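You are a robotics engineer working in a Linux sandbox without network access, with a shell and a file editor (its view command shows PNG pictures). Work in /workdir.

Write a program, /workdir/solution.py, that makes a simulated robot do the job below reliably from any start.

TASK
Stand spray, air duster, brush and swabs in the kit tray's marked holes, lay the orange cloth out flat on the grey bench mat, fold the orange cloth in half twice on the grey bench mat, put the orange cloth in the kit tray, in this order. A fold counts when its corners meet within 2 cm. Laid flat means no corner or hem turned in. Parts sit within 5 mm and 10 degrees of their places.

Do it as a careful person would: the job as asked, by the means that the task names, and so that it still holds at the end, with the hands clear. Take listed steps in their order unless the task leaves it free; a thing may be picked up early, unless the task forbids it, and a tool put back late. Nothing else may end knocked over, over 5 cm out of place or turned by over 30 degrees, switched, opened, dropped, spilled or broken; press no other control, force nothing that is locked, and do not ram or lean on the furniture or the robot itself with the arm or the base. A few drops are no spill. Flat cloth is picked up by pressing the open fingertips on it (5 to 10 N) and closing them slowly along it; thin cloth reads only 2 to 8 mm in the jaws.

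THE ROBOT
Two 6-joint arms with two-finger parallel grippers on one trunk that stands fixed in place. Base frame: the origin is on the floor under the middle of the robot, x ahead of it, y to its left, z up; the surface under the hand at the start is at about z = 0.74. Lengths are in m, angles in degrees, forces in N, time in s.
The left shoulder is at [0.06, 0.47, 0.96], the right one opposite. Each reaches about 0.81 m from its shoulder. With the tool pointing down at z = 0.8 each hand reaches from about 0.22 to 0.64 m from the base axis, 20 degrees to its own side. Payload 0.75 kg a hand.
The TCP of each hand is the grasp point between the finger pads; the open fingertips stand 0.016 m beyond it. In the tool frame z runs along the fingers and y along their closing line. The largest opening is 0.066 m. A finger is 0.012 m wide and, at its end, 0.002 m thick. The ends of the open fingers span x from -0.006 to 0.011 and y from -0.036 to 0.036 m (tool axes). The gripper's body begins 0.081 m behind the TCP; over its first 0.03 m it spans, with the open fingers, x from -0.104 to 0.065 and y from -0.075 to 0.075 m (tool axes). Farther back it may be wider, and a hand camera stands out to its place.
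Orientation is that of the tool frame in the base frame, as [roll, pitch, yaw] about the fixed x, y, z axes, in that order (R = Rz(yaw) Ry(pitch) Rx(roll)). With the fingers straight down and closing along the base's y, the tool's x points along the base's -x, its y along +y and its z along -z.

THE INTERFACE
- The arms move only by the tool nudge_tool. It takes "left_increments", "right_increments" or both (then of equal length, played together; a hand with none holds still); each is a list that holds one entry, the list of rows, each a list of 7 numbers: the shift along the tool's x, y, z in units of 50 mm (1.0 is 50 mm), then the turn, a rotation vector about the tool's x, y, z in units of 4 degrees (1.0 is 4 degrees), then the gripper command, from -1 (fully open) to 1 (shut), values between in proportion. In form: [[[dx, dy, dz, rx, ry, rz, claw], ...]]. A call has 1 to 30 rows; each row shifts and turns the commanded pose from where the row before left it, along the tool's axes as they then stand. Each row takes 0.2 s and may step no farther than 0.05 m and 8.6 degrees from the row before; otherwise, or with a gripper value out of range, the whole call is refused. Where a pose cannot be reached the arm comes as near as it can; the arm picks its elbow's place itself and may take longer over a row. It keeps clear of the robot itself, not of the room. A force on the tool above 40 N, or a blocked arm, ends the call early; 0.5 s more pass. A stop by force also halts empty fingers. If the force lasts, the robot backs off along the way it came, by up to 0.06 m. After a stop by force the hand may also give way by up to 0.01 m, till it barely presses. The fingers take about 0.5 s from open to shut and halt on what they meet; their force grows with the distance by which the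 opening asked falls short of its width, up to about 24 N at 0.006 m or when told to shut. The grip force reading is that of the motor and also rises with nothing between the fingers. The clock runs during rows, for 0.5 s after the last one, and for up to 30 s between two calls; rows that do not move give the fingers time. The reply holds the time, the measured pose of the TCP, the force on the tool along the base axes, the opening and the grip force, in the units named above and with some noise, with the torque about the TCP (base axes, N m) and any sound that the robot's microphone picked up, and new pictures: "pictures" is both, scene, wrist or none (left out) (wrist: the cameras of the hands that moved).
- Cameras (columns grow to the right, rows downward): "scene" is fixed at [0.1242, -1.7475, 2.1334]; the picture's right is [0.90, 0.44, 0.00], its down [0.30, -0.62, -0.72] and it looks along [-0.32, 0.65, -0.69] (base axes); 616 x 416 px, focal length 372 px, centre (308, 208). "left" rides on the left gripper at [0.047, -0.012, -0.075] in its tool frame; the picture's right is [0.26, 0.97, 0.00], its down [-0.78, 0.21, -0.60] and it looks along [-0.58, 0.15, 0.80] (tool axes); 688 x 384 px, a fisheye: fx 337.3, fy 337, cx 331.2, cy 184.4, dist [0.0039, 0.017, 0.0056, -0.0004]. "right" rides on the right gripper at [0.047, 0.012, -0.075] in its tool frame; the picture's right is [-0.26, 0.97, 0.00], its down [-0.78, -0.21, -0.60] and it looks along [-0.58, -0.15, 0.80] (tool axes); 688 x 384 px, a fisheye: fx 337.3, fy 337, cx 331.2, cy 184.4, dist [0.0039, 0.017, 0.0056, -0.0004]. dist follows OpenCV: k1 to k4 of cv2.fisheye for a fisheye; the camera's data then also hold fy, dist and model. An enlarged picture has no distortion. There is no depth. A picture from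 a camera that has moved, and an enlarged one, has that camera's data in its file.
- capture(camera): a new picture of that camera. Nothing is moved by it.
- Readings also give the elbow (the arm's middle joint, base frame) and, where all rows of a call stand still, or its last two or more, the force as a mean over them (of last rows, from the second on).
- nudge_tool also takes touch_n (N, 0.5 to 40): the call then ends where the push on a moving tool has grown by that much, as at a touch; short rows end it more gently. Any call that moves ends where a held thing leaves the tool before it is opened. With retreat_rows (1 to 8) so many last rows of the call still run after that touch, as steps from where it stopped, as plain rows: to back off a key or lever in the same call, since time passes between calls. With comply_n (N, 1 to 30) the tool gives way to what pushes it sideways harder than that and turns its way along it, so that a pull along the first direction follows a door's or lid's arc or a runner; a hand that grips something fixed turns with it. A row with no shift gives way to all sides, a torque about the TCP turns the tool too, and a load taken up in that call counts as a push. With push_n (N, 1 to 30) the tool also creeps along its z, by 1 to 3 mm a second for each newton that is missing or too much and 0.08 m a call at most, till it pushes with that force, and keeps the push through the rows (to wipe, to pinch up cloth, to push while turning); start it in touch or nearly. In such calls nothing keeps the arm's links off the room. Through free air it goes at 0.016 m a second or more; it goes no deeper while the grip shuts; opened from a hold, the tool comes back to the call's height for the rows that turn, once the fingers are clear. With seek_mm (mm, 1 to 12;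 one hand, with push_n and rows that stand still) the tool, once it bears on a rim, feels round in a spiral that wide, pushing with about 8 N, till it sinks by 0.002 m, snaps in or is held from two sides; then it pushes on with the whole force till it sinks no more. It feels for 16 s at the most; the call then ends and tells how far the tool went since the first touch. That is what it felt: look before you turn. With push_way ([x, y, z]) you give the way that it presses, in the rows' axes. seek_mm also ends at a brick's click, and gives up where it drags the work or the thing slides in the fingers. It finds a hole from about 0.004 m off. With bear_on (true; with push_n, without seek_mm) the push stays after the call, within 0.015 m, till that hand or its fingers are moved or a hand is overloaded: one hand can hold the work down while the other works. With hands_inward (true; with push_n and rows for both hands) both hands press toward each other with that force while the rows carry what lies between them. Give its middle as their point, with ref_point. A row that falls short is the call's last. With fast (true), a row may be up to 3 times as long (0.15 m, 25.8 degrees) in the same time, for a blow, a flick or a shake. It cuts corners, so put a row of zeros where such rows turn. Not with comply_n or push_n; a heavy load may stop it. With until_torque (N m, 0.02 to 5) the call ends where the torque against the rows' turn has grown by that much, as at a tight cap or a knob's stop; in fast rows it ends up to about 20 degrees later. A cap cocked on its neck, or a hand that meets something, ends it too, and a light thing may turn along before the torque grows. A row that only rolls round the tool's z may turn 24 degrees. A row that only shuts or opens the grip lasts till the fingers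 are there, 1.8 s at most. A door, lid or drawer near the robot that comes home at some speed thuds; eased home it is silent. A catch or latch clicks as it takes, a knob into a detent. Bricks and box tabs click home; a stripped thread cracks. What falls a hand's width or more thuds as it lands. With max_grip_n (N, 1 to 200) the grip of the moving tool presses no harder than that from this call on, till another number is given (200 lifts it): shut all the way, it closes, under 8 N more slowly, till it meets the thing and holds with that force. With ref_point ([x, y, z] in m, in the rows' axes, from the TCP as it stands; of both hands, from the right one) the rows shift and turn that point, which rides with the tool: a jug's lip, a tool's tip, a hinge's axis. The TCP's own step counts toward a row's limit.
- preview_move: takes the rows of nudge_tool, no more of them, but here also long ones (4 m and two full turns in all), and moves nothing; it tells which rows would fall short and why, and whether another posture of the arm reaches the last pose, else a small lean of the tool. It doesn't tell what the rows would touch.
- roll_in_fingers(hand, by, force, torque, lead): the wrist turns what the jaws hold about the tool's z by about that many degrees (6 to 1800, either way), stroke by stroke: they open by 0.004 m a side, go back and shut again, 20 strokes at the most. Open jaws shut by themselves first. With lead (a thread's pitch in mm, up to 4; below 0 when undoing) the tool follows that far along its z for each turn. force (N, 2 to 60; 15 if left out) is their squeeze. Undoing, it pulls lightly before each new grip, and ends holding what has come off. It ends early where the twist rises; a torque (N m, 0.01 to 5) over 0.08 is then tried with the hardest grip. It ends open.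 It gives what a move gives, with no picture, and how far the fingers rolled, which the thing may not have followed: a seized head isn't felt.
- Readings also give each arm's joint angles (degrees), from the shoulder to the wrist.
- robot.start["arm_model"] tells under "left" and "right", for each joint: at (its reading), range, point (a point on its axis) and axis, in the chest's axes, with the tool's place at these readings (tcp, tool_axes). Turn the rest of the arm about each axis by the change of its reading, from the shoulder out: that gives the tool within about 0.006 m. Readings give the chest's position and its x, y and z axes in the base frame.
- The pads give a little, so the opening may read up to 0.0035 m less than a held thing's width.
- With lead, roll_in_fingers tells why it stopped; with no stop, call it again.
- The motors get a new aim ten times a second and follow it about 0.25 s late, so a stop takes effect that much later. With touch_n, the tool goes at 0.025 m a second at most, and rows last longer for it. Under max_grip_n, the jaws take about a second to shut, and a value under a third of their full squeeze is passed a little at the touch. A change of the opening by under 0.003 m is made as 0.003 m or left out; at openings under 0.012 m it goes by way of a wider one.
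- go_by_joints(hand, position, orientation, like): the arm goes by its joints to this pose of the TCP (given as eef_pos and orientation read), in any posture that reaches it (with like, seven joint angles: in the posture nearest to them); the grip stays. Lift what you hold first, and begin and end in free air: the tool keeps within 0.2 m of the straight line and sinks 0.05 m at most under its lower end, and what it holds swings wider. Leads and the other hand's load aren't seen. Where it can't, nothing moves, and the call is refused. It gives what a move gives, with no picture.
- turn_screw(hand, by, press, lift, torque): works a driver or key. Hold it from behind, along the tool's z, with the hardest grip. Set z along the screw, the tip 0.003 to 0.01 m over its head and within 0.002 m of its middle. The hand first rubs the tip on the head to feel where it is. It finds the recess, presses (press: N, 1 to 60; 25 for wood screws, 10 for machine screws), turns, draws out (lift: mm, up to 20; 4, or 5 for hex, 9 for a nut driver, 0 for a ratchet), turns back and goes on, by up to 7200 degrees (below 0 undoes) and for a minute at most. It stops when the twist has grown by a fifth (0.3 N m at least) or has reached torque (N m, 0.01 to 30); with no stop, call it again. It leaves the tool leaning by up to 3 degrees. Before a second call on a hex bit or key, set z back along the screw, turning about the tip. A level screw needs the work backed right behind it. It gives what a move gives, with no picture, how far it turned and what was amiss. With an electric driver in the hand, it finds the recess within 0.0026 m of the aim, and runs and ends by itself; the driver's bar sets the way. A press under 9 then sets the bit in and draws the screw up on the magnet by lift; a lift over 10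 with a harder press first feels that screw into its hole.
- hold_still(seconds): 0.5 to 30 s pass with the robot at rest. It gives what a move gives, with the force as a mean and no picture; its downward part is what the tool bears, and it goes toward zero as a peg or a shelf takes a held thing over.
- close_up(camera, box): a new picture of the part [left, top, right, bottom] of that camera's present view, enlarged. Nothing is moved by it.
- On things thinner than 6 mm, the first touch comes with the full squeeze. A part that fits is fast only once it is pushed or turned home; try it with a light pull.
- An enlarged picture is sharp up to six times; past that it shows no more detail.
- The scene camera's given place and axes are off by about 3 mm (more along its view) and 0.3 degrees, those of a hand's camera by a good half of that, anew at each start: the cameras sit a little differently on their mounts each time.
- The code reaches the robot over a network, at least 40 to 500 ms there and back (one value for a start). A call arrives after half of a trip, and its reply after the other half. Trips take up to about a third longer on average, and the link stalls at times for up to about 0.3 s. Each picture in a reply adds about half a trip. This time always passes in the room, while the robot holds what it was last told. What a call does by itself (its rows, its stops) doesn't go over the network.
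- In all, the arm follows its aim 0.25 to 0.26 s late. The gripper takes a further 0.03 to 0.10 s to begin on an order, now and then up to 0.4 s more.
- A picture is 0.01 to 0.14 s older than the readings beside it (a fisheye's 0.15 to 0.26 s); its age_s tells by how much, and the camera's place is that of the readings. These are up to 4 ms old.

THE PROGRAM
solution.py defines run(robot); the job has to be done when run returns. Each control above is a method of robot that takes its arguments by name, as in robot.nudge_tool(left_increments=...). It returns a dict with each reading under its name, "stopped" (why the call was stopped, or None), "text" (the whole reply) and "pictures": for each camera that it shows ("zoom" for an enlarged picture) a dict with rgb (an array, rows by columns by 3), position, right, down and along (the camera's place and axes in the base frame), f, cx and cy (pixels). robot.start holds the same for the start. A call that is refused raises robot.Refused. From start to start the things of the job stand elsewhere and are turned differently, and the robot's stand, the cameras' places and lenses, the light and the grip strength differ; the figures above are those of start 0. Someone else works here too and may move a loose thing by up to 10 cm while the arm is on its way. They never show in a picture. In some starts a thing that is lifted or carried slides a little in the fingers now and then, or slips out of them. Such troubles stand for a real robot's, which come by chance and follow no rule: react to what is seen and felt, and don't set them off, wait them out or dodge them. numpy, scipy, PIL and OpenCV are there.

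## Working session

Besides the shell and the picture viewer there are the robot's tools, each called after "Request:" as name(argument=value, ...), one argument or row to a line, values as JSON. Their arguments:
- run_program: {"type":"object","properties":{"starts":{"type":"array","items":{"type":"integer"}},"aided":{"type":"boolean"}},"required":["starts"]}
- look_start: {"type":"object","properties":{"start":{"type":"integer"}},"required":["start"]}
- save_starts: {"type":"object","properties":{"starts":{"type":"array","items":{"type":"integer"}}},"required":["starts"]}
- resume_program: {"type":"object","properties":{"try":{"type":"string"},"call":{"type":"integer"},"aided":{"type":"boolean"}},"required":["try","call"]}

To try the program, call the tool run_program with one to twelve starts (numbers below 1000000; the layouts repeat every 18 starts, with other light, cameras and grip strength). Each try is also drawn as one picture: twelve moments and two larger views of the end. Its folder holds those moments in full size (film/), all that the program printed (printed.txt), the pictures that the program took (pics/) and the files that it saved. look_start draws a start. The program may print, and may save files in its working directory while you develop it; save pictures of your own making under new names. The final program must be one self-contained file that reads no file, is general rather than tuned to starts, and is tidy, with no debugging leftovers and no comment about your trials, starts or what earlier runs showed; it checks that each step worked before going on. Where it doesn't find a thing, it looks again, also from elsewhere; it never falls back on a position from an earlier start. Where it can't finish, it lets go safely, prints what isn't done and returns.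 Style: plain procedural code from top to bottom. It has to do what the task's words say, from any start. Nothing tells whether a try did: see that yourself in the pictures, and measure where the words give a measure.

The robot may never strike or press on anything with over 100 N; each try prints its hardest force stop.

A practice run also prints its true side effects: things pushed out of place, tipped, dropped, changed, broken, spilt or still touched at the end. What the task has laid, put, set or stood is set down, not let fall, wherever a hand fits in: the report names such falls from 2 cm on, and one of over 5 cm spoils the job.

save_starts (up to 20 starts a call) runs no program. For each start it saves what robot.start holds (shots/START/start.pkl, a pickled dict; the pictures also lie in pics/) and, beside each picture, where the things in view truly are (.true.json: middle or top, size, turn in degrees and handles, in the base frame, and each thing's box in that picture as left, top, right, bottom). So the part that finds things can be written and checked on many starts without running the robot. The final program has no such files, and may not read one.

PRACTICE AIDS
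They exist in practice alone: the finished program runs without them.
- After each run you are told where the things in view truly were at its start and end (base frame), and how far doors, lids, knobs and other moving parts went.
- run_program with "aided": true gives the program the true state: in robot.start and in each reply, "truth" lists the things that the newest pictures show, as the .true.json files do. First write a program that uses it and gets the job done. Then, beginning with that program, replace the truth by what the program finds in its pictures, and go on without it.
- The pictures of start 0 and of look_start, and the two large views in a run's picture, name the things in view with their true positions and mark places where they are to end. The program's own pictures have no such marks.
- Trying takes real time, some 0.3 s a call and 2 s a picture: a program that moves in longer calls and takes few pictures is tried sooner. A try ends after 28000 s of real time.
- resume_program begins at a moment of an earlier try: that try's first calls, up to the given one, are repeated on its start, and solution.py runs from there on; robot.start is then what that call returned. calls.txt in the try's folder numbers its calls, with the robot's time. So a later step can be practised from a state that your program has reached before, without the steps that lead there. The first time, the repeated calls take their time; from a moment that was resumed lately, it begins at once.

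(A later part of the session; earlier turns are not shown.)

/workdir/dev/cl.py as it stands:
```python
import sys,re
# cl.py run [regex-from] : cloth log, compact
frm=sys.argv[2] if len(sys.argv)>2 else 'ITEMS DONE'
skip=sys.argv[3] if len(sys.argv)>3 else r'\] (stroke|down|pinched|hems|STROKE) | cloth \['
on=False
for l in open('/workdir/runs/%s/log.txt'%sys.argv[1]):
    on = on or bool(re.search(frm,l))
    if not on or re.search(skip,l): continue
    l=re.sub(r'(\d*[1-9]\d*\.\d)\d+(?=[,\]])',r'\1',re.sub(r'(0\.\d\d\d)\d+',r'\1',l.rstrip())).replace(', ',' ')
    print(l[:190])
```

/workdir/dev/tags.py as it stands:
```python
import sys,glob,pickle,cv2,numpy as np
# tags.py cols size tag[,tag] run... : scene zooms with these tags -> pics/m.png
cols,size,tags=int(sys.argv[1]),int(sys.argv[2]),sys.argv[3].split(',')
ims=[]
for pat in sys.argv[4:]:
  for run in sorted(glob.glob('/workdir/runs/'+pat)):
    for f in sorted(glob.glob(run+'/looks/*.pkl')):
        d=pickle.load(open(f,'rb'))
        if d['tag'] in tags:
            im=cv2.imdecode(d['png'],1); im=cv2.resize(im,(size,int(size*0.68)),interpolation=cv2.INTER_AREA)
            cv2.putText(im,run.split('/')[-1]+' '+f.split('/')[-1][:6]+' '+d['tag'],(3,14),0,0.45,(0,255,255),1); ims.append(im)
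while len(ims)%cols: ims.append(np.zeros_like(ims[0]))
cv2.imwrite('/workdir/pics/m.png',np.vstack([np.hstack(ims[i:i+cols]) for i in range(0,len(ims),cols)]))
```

```bash
cd /workdir; python3 dev/cl.py 111_start12 FLAT '\] (stroke|down|pinched|hems|STROKE) | cloth \[|TRUE' | sed 's/tips .*\] \[/tip [/' | cut -c1-150; python3 dev/cl.py 111_start7 "flap" '\] (stroke|down|pinched|hems|STROKE) | cloth \[|TRUE' | sed 's/tips .*\] \[/tip [/' | cut -c1-150; python3 dev/tags.py 3 560 square,down,end 111_start7 111_start12
```

```text
[262 385] FLAT
[272 408] carried [0.004 0.004] [[395 145 899] [404 -141 899]] ([[366 154 758] [402 -155 757] [412 -153 759] [398 160 754]] 0.1 0.914)
[273 410] carried [0.004 0.004] [[532 194 924] [533 -90 920]] ([[503 204 782] [517 -105 777] [527 -103 781] [525 211 781]] 0.1 0.939)
[275 413] PAT steer K [515 50 752] x [-17 2 10 5] y [151 -155 -154 158] z [12 12 15 11] SPREAD 313 0.09 0.91 tip [517 -93 896]]
[283 422] PAT steer K [509 51 744] x [-7 -6 5 7] y [153 -157 -155 158] z [3 3 5 5] SPREAD 315 0.44 0.796 tip [393 -94 783]]
[285 424] PAT steer K [494 53 746] x [-2 -4 3 4] y [156 -160 -156 160] z [3 3 8 8] SPREAD 319 0.49 0.768 tip [356 -96 755]]
[287 426] PAT steer K [467 54 746] x [0 -1 0 2] y [156 -159 -156 160] z [3 3 9 8] SPREAD 319 0.5 0.76 tip [326 -95 747]]
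[292 441] SEEN cover 0.52 mid [392 57] sides [154 317 155 317] diag [349 356] bends [75 71 67 79] dent 1 bulge 6 turn 0
[292 441] FOLDED1 True
[292 441] STRIP upper-lower right [1 4 6] left [3 4 5] ORDER [1 2 3 0]
[292 441] STRIP upper-lower right [1 4 6] left [3 4 5] ORDER [1 2 3 0]
[310 465] SEEN cover 0.52 mid [391 55] sides [153 317 152 317] diag [347 357] bends [66 70 71 78] dent 1 bulge 5 turn -1
[310 465] STRIP upper-lower right [1 2 6] left [4 1 6] ORDER [1 2 3 0]
[310 465] ends [0.391 0.215 0.74] [0.388 -0.106 0.74]
[320 480] scoop 10.5 lower tip [-1.4 5.7 0.9]
[321 480] STOP stopped in row 3 (left hand): the force on the tool passed its limit at 40 N (the readings are from after the stop); the commanded pose
[321 482] scoop 3.4 lower tip [-0.4 -0.6 0.9]
[322 483] scoop 2.4 lower tip [0.8 -15.2 2.3]
[325 486] scoop 8.9 lower tip [0.7 -22.3 1.0]
[326 488] scooped 0.004 [5.2 -30.6 6.8]
[326 488] PAT scooped K [463 51 746] x [0 1 2 -2] y [-159 -156 158 157] z [3 9 8 3] SPREAD 316 0.49 0.769 tip [389 -246 954]]
[328 490] PAT steer K [461 48 757] x [2 3 0 -4] y [-155 -153 154 154] z [3 9 31 26] SPREAD 310 0.47 0.792 tip [389 -246 954]]
[330 492] PAT steer K [464 26 781] x [-1 0 8 -6] y [-134 -132 120 145] z [3 9 83 69] SPREAD 279 0.42 0.832 tip [389 -246 954]]
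[333 496] PAT steer K [466 -25 790] x [-4 -3 5 1] y [-83 -81 72 92] z [3 9 99 89] SPREAD 174 0.35 0.858 tip [389 -246 954]]
[334 496] flap [13.0 13.0 12.0 12.0 12.0 12.0 14.0 15.0 17.0 19.0 21.0 22.0]
[337 500] PAT steer K [465 -65 779] x [-2 -1 4 0] y [-43 -41 32 51] z [3 9 77 68] SPREAD 94 0.3 0.844 tip [389 -246 954]]
[339 502] PAT steer K [465 -89 767] x [-2 -1 5 -1] y [-18 -16 11 24] z [3 9 50 45] SPREAD 42 0.27 0.812 tip [389 -246 954]]
[340 503] PAT steer K [465 -98 759] x [-2 -1 4 -1] y [-9 -8 2 16] z [3 9 32 32] SPREAD 25 0.27 0.786 tip [389 -246 954]]
[342 510] PAT opened K [466 -100 754] x [-3 -2 6 0] y [-8 -7 -1 15] z [3 9 18 24] SPREAD 23 0.27 0.769 tip [389 -246 954]]
[343 512] PAT off K [466 -100 753] x [-3 -2 6 0] y [-8 -7 -1 15] z [3 9 16 23] SPREAD 23 0.27 0.768 tip [389 -246 954]]
[346 519] PAT steer K [466 -100 753] x [-3 -2 6 0] y [-8 -7 -1 15] z [3 9 16 23] SPREAD 23 0.27 0.768 tip [389 -246 954]]
[349 522] PAT steer K [468 -102 753] x [-5 -4 8 2] y [-6 -5 -1 12] z [3 9 16 24] SPREAD 19 0.27 0.772 tip [389 -246 954]]
[352 528] SEEN cover 0.27 mid [393 -30] sides [154 153 157 154] diag [221 217] bends [57 69 66 64] dent 2 bulge 11 turn 1
[352 528] PAT mat K [468 -102 753] x [-5 -4 8 2] y [-6 -5 -1 12] z [3 9 16 24] SPREAD 19 0.27 0.772 tip [376 -125 986]]
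[353 528] FOLDED2 True True
[366 547] scoop 11.5 lower tip [11.9 3.0 -0.5]
[367 551] scoop 7.6 lower tip [15.2 15.1 -0.5]
[368 554] scoop 6.6 lower tip [11.1 31.2 -0.5]
[369 558] scoop 7.0 lower tip [9.5 43.6 -0.3]
[370 560] scooped 0.012 [7.6 54.6 7.7]
[370 560] PAT scooped K [456 -76 769] x [-5 -6 9 2] y [0 -8 -5 14] z [4 14 48 50] SPREAD 23 0.24 0.79 tip [423 -57 748]]
[372 562] PAT steer K [450 -108 782] x [-5 -5 9 1] y [-1 -8 -5 13] z [17 27 61 63] SPREAD 21 0.24 0.803 tip [417 -89 760]]
[378 569] PAT steer K [421 -267 842] x [-6 -8 8 6] y [0 -6 -6 12] z [76 87 121 122] SPREAD 22 0.19 0.862 tip [394 -240 820]]
[382 573] PAT steer K [409 -351 851] x [-5 -6 10 2] y [0 -7 -5 13] z [85 96 131 132] SPREAD 21 0.19 0.872 tip [377 -330 830]]
[385 577] PAT steer K [413 -418 840] x [-5 -6 10 2] y [-2 -8 -4 13] z [75 85 121 121] SPREAD 22 0.2 0.861 tip [379 -400 820]]
[387 579] PAT steer K [418 -444 817] x [-5 -6 10 1] y [-3 -9 -3 14] z [51 62 97 97] SPREAD 24 0.21 0.837 tip [384 -427 795]]
[389 582] PAT steer K [422 -442 788] x [-3 -4 10 -2] y [-4 -10 -2 15] z [22 33 69 69] SPREAD 25 0.22 0.809 tip [389 -426 764]]
[391 589] PAT opened K [422 -448 783] x [-7 -8 9 5] y [-5 -7 -8 21] z [22 31 57 62] SPREAD 30 0.23 0.802 tip [387 -423 763]]
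[392 591] PAT off K [420 -466 828] x [-3 -6 4 6] y [-2 -9 -4 15] z [69 81 103 101] SPREAD 26 0.22 0.843 tip [387 -445 805]]
[395 594] SEEN cover 0.27 mid [366 -407] sides [151 159 156 152] diag [204 232] bends [63 85 54 63] dent 3 bulge 10 turn -4
[395 594] PAT end K [424 -491 765] x [-8 -6 5 10] y [-2 -8 -4 13] z [7 31 34 29] SPREAD 27 0.25 0.782 tip [302 -408 1037]]
[395 594] END
[365 508] flap [28.0 28.0 28.0 28.0 28.0 28.0 30.0 30.0 30.0 30.0 30.0 29.0]
[368 511] PAT steer K [457 -8 782] x [8 10 -1 -18] y [-70 -72 65 76] z [3 8 88 67] SPREAD 150 0.29 0.843 tip [390 -217 952]]
[370 513] PAT steer K [458 -46 769] x [7 9 2 -18] y [-32 -34 4 63] z [3 8 73 33] SPREAD 100 0.26 0.813 tip [390 -217 952]]
[371 514] PAT steer K [459 -59 766] x [6 8 -3 -12] y [-19 -21 -11 52] z [3 8 57 36] SPREAD 75 0.25 0.797 tip [390 -217 952]]
[373 521] PAT opened K [463 -74 768] x [3 5 -2 -5] y [-4 -6 -1 12] z [3 8 53 50] SPREAD 20 0.25 0.794 tip [390 -217 952]]
[374 523] PAT off K [464 -82 754] x [1 4 0 -5] y [4 2 -10 3] z [3 8 20 25] SPREAD 14 0.27 0.773 tip [390 -217 952]]
[377 529] PAT steer K [464 -82 754] x [1 4 0 -5] y [4 2 -10 3] z [3 8 20 25] SPREAD 14 0.27 0.773 tip [390 -217 952]]
[381 533] PAT steer K [464 -82 754] x [1 4 0 -5] y [4 2 -10 3] z [3 8 20 25] SPREAD 14 0.27 0.773 tip [390 -217 952]]
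[384 538] SEEN cover 0.27 mid [396 -5] sides [159 159 159 147] diag [222 219] bends [79 81 72 61] dent 2 bulge 8 turn -3
[384 538] PAT mat K [464 -82 754] x [1 4 0 -5] y [4 2 -10 3] z [3 8 20 25] SPREAD 14 0.27 0.773 tip [372 -96 985]]
[385 538] FOLDED2 True True
[397 556] scoop 4.0 lower tip [5.5 8.1 -1.8]
[398 559] scoop 9.7 lower tip [10.0 18.0 -2.1]
[399 562] scoop 6.8 lower tip [10.1 30.8 -1.9]
[400 565] scoop 3.4 lower tip [10.5 43.0 -1.4]
[401 566] scooped 0.013 [11.3 52.4 5.6]
[401 566] PAT scooped K [456 -68 765] x [1 4 -1 -3] y [-2 -9 -15 27] z [3 16 25 57] SPREAD 42 0.24 0.797 tip [418 -37 746]]
[403 569] PAT steer K [461 -94 773] x [3 2 -3 -3] y [4 -10 -16 23] z [9 24 33 65] SPREAD 38 0.24 0.805 tip [420 -66 756]]
[407 574] PAT steer K [473 -185 836] x [2 0 -4 1] y [-1 -11 -13 24] z [72 88 96 129] SPREAD 38 0.2 0.869 tip [439 -149 821]]
[411 578] PAT steer K [464 -266 848] x [2 3 -2 -4] y [0 -9 -15 23] z [82 102 109 137] SPREAD 38 0.19 0.877 tip [423 -240 829]]
[414 582] PAT steer K [466 -331 836] x [-1 5 0 -5] y [-4 -6 -13 22] z [70 92 98 124] SPREAD 35 0.2 0.864 tip [422 -309 818]]
[416 584] PAT steer K [474 -356 813] x [1 4 0 -6] y [-1 -8 -15 23] z [45 68 77 101] SPREAD 37 0.22 0.841 tip [430 -335 795]]
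[418 586] PAT steer K [473 -356 785] x [2 6 1 -8] y [-6 -8 -14 27] z [18 41 50 72] SPREAD 40 0.23 0.812 tip [431 -335 763]]
[420 589] PAT opened K [475 -368 780] x [1 0 -3 1] y [2 -9 -12 19] z [10 35 49 67] SPREAD 31 0.23 0.807 tip [431 -334 762]]
[421 591] PAT off K [477 -375 772] x [2 -1 0 -1] y [9 -13 -8 11] z [7 7 57 55] SPREAD 24 0.25 0.805 tip [428 -357 802]]
[424 594] SEEN cover 0.28 mid [414 -303] sides [145 177 159 150] diag [222 223] bends [73 62 67 64] dent 3 bulge 9 turn 0
[424 594] PAT end K [477 -383 754] x [2 -1 -1 -1] y [17 -5 -14 3] z [7 7 14 27] SPREAD 31 0.26 0.781 tip [354 -329 1035]]
[424 594] END
```

View /workdir/pics/m.png

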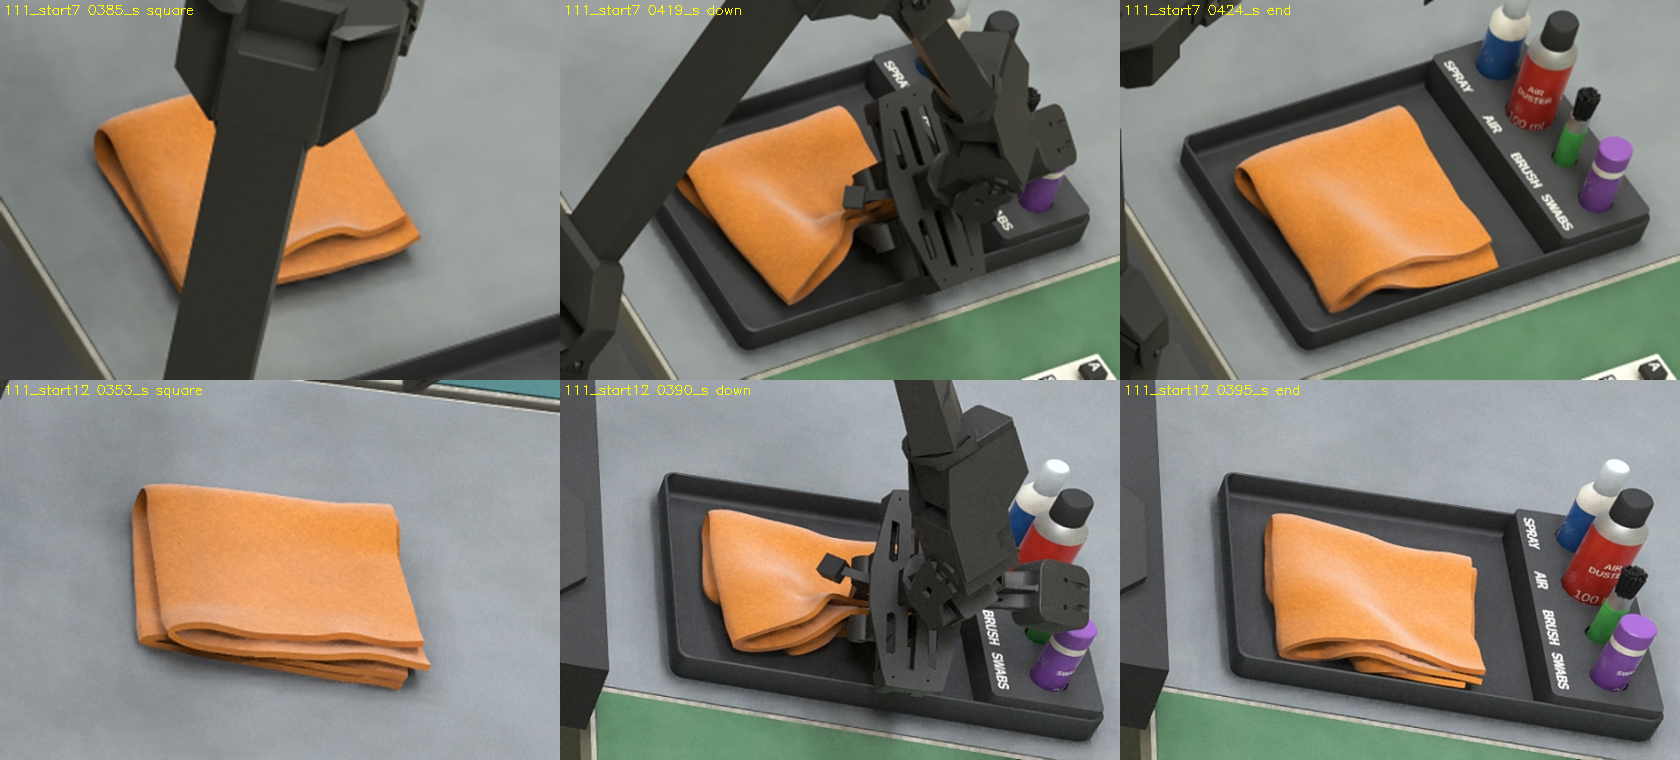

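```bash
cd /workdir && ls dev/src && wc -l dev/src/* && cat dev/src/p10*.py dev/src/p20*.py
```

```text
p10_base.py
p20_move.py
p30_look.py
p35_survey.py
p40_things.py
p45_room.py
p50_items.py
p60_outline.py
p65_pinch.py
p70_cloth.py
p80_run.py
   195 dev/src/p10_base.py
   100 dev/src/p20_move.py
   353 dev/src/p30_look.py
    34 dev/src/p35_survey.py
   186 dev/src/p40_things.py
   147 dev/src/p45_room.py
   438 dev/src/p50_items.py
    73 dev/src/p60_outline.py
   309 dev/src/p65_pinch.py
   356 dev/src/p70_cloth.py
    63 dev/src/p80_run.py
  2254 total
"""Stands four cleaning things in the kit tray, spreads the cloth, folds it twice and stows it.

The arms' readings are first calibrated against the mat's edges and the tray's holes; all
places below are in that corrected base frame.
"""
from itertools import combinations, permutations, product
from types import SimpleNamespace as Bag

import cv2
import numpy as np
from scipy.ndimage import gaussian_filter1d, maximum_filter1d
from scipy.optimize import least_squares
from scipy.spatial.transform import Rotation

# ---------------------------------------------------------------- dimensions (m)

HANDS = ("left", "right")
SIDE = {"left": 1, "right": -1}
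OTHER = {"left": "right", "right": "left"}
SHOULDER = {hand: np.array([0.06, 0.47 * SIDE[hand], 0.96]) for hand in HANDS}
UPPER_ARM, FOREARM, HAND_LENGTH = 0.3059, 0.300, 0.1997
JOINT_RANGE = np.array([(-175, 175), (-182, -8.8), (-9, 166), (-175, 175), (-105, 126), (-175, 175)])
TIP = 0.016
OPEN = 0.066
UP = np.array([0.0, 0.0, 1.0])
DOWN = np.diag([-1.0, 1.0, -1.0])

TABLE = 0.74
MAT_HALF = (0.3411, 0.3718)
TRAY_HALF = (0.155, 0.111)
RACK_TOP = TABLE + 0.0344
RACK_X = (0.072, 0.1517)
RACK_HALF_WIDTH = 0.1075
TRAY_FLOOR = TABLE + 0.004
BASIN_X, BASIN_HALF = -0.04, (0.11, 0.106)
HOLE_X = 0.1163
HOLES = {"spray": (0.0787, 0.0161), "air duster": (0.0228, 0.0196),
         "brush": (-0.0314, 0.0095), "swabs": (-0.0795, 0.0130)}
PLATFORM_FRONT, PLATFORM_Z = 0.185, (0.79, 0.848)

# Each item is a cylinder with a coloured band and a cap; its colour goes up to "dyed", and it is
# gripped at "grip" over its foot.
ITEMS = {"spray": Bag(radius=0.0153, band=(0.0135, 0.0689), dyed=0.068, cap=0.009, height=0.110, grip=0.060),
         "air duster": Bag(radius=0.0188, band=(0.0055, 0.0912), dyed=0.091, cap=0.012, height=0.124, grip=0.074),
         "brush": Bag(radius=0.0088, band=(0.0005, 0.0649), dyed=0.064, cap=0.009, height=0.097, grip=0.059),
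         "swabs": Bag(radius=0.0122, band=(0.007, 0.0649), dyed=0.086, cap=0.013, height=0.086, grip=0.062)}

# Colours: direction in the plane of blueness and greenness, how narrow it is, and the least strength.
COLOURS = {"spray": (-1, 2.5, 0.15), "air duster": (200, 4.0, 0.15), "brush": (88, 2.0, 0.33),
           "swabs": (287, 2.0, 0.11), "cloth": (177, 2.2, 0.22)}
# Close to, an item also mirrors the cloth, so its colour is taken less narrowly.
HELD_COLOURS = {"spray": (-1, 1.2, 0.15), "air duster": (200, 4.0, 0.15), "brush": (98, 0.7, 0.33),
                "swabs": (275, 0.7, 0.14)}

# Spread of an arm's reading errors: six joint zeros, the shift and lean of its foot, and the
# shift and turn of its camera on the mount.
ERROR_SPREAD = np.r_[np.radians([0.8, 0.8, 0.8, 3, 3, 3]), [0.012] * 3, [0.006] * 2,
                     [0.0018] * 3, [0.003] * 3]
JOINT_PLAY = np.radians(0.07)

world = Bag()


class Failed(Exception):
    """A step of the job can't be done."""


class Missed(Failed):
    """One go at a step came to nothing; after a new look it can be tried again."""


# ---------------------------------------------------------------- geometry

def unit(vector):
    vector = np.asarray(vector, float)
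    return vector / np.maximum(np.linalg.norm(vector, axis=-1, keepdims=True), 1e-12)


def norm(vector):
    return np.linalg.norm(vector, axis=-1)


def turn(rotation_vector):
    return cv2.Rodrigues(np.array(rotation_vector, float))[0]


def turn_between(first, second):
    """Rotation vector, in base axes, that takes one orientation to the other."""
    return Rotation.from_matrix(second @ first.T).as_rotvec()


def tilt_to(axis):
    """The least rotation that takes the vertical to an axis."""
    return turn(unit(np.cross(UP, axis)) * np.arccos(np.clip(axis[2], -1, 1)))


def heading(degrees):
    return np.array([np.cos(np.radians(degrees)), np.sin(np.radians(degrees)), 0.0])


def bearing(vector):
    return np.degrees(np.arctan2(vector[1], vector[0]))


def at_height(point, z):
    return np.array([point[0], point[1], z])


def tool(yaw=0.0, pitch=0.0, roll=0.0):
    """Fingers down, the camera looking toward yaw; pitch swings the tips that way, roll to its left."""
    return Rotation.from_euler("xyz", [roll, -pitch, yaw], degrees=True).as_matrix() @ DOWN


def tool_angles(hand, axes):
    """Yaw, pitch and roll of the tool, the yaw within the range of the hand's wrist."""
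    roll, pitch, yaw = Rotation.from_matrix(axes @ DOWN).as_euler("xyz", degrees=True)
    middle = -45 * SIDE[hand]
    return np.array([(yaw - middle + 180) % 360 - 180 + middle, -pitch, roll])


def between(hand, first, second, shares):
    """Poses on the straight way from one pose to another."""
    start, end = tool_angles(hand, first[1]), tool_angles(hand, second[1])
    return [(first[0] + share * (second[0] - first[0]), tool(*(start + share * (end - start)))) for share in shares]


def to_base(frame, points):
    """Points given in a frame (x, y, turn about the vertical), in base coordinates."""
    return np.asarray(points, float) @ turn(UP * frame[2]).T + [frame[0], frame[1], 0]


def to_frame(frame, points):
    return (np.asarray(points, float) - [frame[0], frame[1], 0]) @ turn(UP * frame[2])


# ---------------------------------------------------------------- the arms' kinematics

def posture(hand, position, axes):
    """Joint angles, joint axes and points on them that bring the tool to a pose, elbow up."""
    shoulder = SHOULDER[hand]
    wrist = position - HAND_LENGTH * axes[:, 2]
    span = wrist - shoulder
    reach = norm(span)
    out = unit(at_height(span, 0))
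    across = np.array([-out[1], out[0], 0])
    bend = (UPPER_ARM ** 2 + reach ** 2 - FOREARM ** 2) / (2 * UPPER_ARM * reach)
    rise = np.arctan2(span[2], span @ out) + np.arccos(np.clip(bend, -1, 1))
    elbow = shoulder + UPPER_ARM * (np.cos(rise) * out + np.sin(rise) * UP)
    forearm = unit(wrist - elbow)
    hinge = unit(np.cross(forearm, axes[:, 2]))
    angles = np.degrees([
        np.arctan2(out[1], out[0]), -rise, rise - np.arctan2(forearm[2], forearm @ out),
        np.arctan2(np.cross(across, hinge) @ forearm, across @ hinge),
        np.arccos(np.clip(forearm @ axes[:, 2], -1, 1)),
        np.arctan2(np.cross(hinge, axes[:, 1]) @ axes[:, 2], hinge @ axes[:, 1])])
    return Bag(angles=angles, reach=reach, elbow=elbow, wrist=wrist,
               axes=np.array([UP, across, across, forearm, hinge, axes[:, 2]]),
               points=np.array([shoulder, shoulder, elbow, wrist, wrist, wrist]))


def correction(hand, arm, play=0.0):
    """Rotation and shift that take what is read in a posture to where it truly is."""
    error = world.error[hand]
    rotation = turn([error[9], error[10], 0])
    shift = SHOULDER[hand] - rotation @ SHOULDER[hand] + error[6:9]
    for axis, point, angle in zip(arm.axes, arm.points, error[:6] + play):
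        step = turn(axis * angle)
        shift = shift + rotation @ (point - step @ point)
        rotation = rotation @ step
    return rotation, shift


def true_pose(hand, position, axes):
    rotation, shift = correction(hand, posture(hand, position, axes))
    return rotation @ position + shift, rotation @ axes


def motor_pose(hand, position, axes):
    """The pose to ask for so that the tool truly gets to this one."""
    asked = position, axes
    for _ in range(3):
        rotation, shift = correction(hand, posture(hand, *asked))
        asked = rotation.T @ (position - shift), rotation.T @ axes
    return asked


def ease(hand, position, axes):
    """How far a pose is from the arm's limits, in degrees of joint travel; below 0 it is out of reach."""
    arm = posture(hand, np.asarray(position, float), axes)
    if arm.reach > UPPER_ARM + FOREARM:
        return -20 - 1000 * (arm.reach - UPPER_ARM - FOREARM)
    room = np.minimum(arm.angles - JOINT_RANGE[:, 0], JOINT_RANGE[:, 1] - arm.angles)
    return min(room[1], (room[[0, 3, 4, 5]] - 6).min(), (arm.angles[2] - 20) / 2, arm.angles[4] - 15)


# ---------------------------------------------------------------- moving

def reading(hand):
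    axes = Rotation.from_euler("xyz", world.reply[hand + "_orientation"], degrees=True).as_matrix()
    return np.array(world.reply[hand + "_eef_pos"], float), axes


def pose(hand):
    return true_pose(hand, *reading(hand))


def opening(hand):
    return world.reply[hand + "_width"]


def force(hand):
    return np.array(world.reply.get(hand + "_mean force", world.reply[hand + "_wrist_force"]), float)


def claw(width):
    return float(np.clip(1 - 2 * width / OPEN, -1, 1))


def send(rows, **options):
    """Plays rows of (position, axes, opening) in motor terms. Returns why it stopped, or None."""
    for first in range(0, len(next(iter(rows.values()))), 30):
        increments = {}
        for hand, poses in rows.items():
            steps = []
            for position, axes, width in poses[first:first + 30]:
                last_position, last_axes = world.command[hand]
                shift = last_axes.T @ (position - last_position) / 0.05
                twist = Rotation.from_matrix(last_axes.T @ axes).as_rotvec(degrees=True) / 4
                steps.append([*map(float, shift), *map(float, twist), claw(width)])
                world.command[hand], world.jaws[hand] = (position, axes), width
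            increments[hand + "_increments"] = [steps]
        world.reply = world.robot.nudge_tool(**increments, **options)
        stopped = world.reply["stopped"]
        if stopped or "out of reach" in world.reply["text"]:
            for hand in rows:
                world.command[hand] = reading(hand)
                if not stopped:
                    recommand(hand, *reading(hand))
            return stopped or "out of reach"
    return None


def recommand(hand, position, axes):
    """Makes the commanded pose known again by asking for a pose close by as a whole."""
    try:
        world.reply = world.robot.go_by_joints(
            hand=hand, position=position.tolist(), like=list(world.reply[hand + "_joint angles"]),
            orientation=Rotation.from_matrix(axes).as_euler("xyz", degrees=True).tolist())
        world.command[hand] = reading(hand) if world.reply["stopped"] else (position, axes)
    except world.robot.Refused:
        world.command[hand] = reading(hand)


def move(paths, step=0.035, rest=0, **options):
    """Takes one hand or both through lists of true poses, leg by leg together, in straight lines."""
    rows = {hand: [] for hand in paths}
    last = dict(world.command)
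    for leg in range(max(len(path) for path in paths.values())):
        goals = {hand: path[min(leg, len(path) - 1)] for hand, path in paths.items()}
        goals = {hand: motor_pose(hand, np.asarray(goal[0], float), goal[1]) for hand, goal in goals.items()}
        count = 1
        for hand, goal in goals.items():
            yaw, pitch, roll = abs(tool_angles(hand, goal[1]) - tool_angles(hand, last[hand][1]))
            count = max(count, int(np.ceil(norm(goal[0] - last[hand][0]) / step)),
                        int(np.ceil((np.hypot(yaw, pitch) + roll) / min(8.0, 3 + 150 * step))))
        for hand, goal in goals.items():
            rows[hand] += [(*row, world.jaws[hand])
                           for row in between(hand, last[hand], goal, np.arange(1, count + 1) / count)]
        last.update(goals)
    return send({hand: poses + poses[-1:] * rest for hand, poses in rows.items()}, **options)


def settle(goals, within=0.001, tries=4):
    """Takes up the joints' friction until the hands are at their goals."""
    for _ in range(tries):
        rows = {}
        for hand, (position, axes) in goals.items():
            wanted, now = motor_pose(hand, np.asarray(position, float), axes), reading(hand)
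            shift, twist = wanted[0] - now[0], turn_between(now[1], wanted[1])
            if norm(shift) > within or norm(twist) > 10 * within:
                shift *= min(1, 0.02 / norm(shift))
                twist *= min(1, 0.05 / max(norm(twist), 1e-9))
                position, axes = world.command[hand]
                rows[hand] = [(position + shift, turn(twist) @ axes, world.jaws[hand])]
        if not rows or send(rows):
            return


def set_jaws(widths, rows=1, rest=0, **options):
    """Opens or shuts the jaws of one hand or both over some rows."""
    return send({hand: [(*world.command[hand], value) for value in
                        [*np.linspace(world.jaws[hand], width, rows + 1)[1:], *[width] * rest]]
                 for hand, width in widths.items()}, **options)
```

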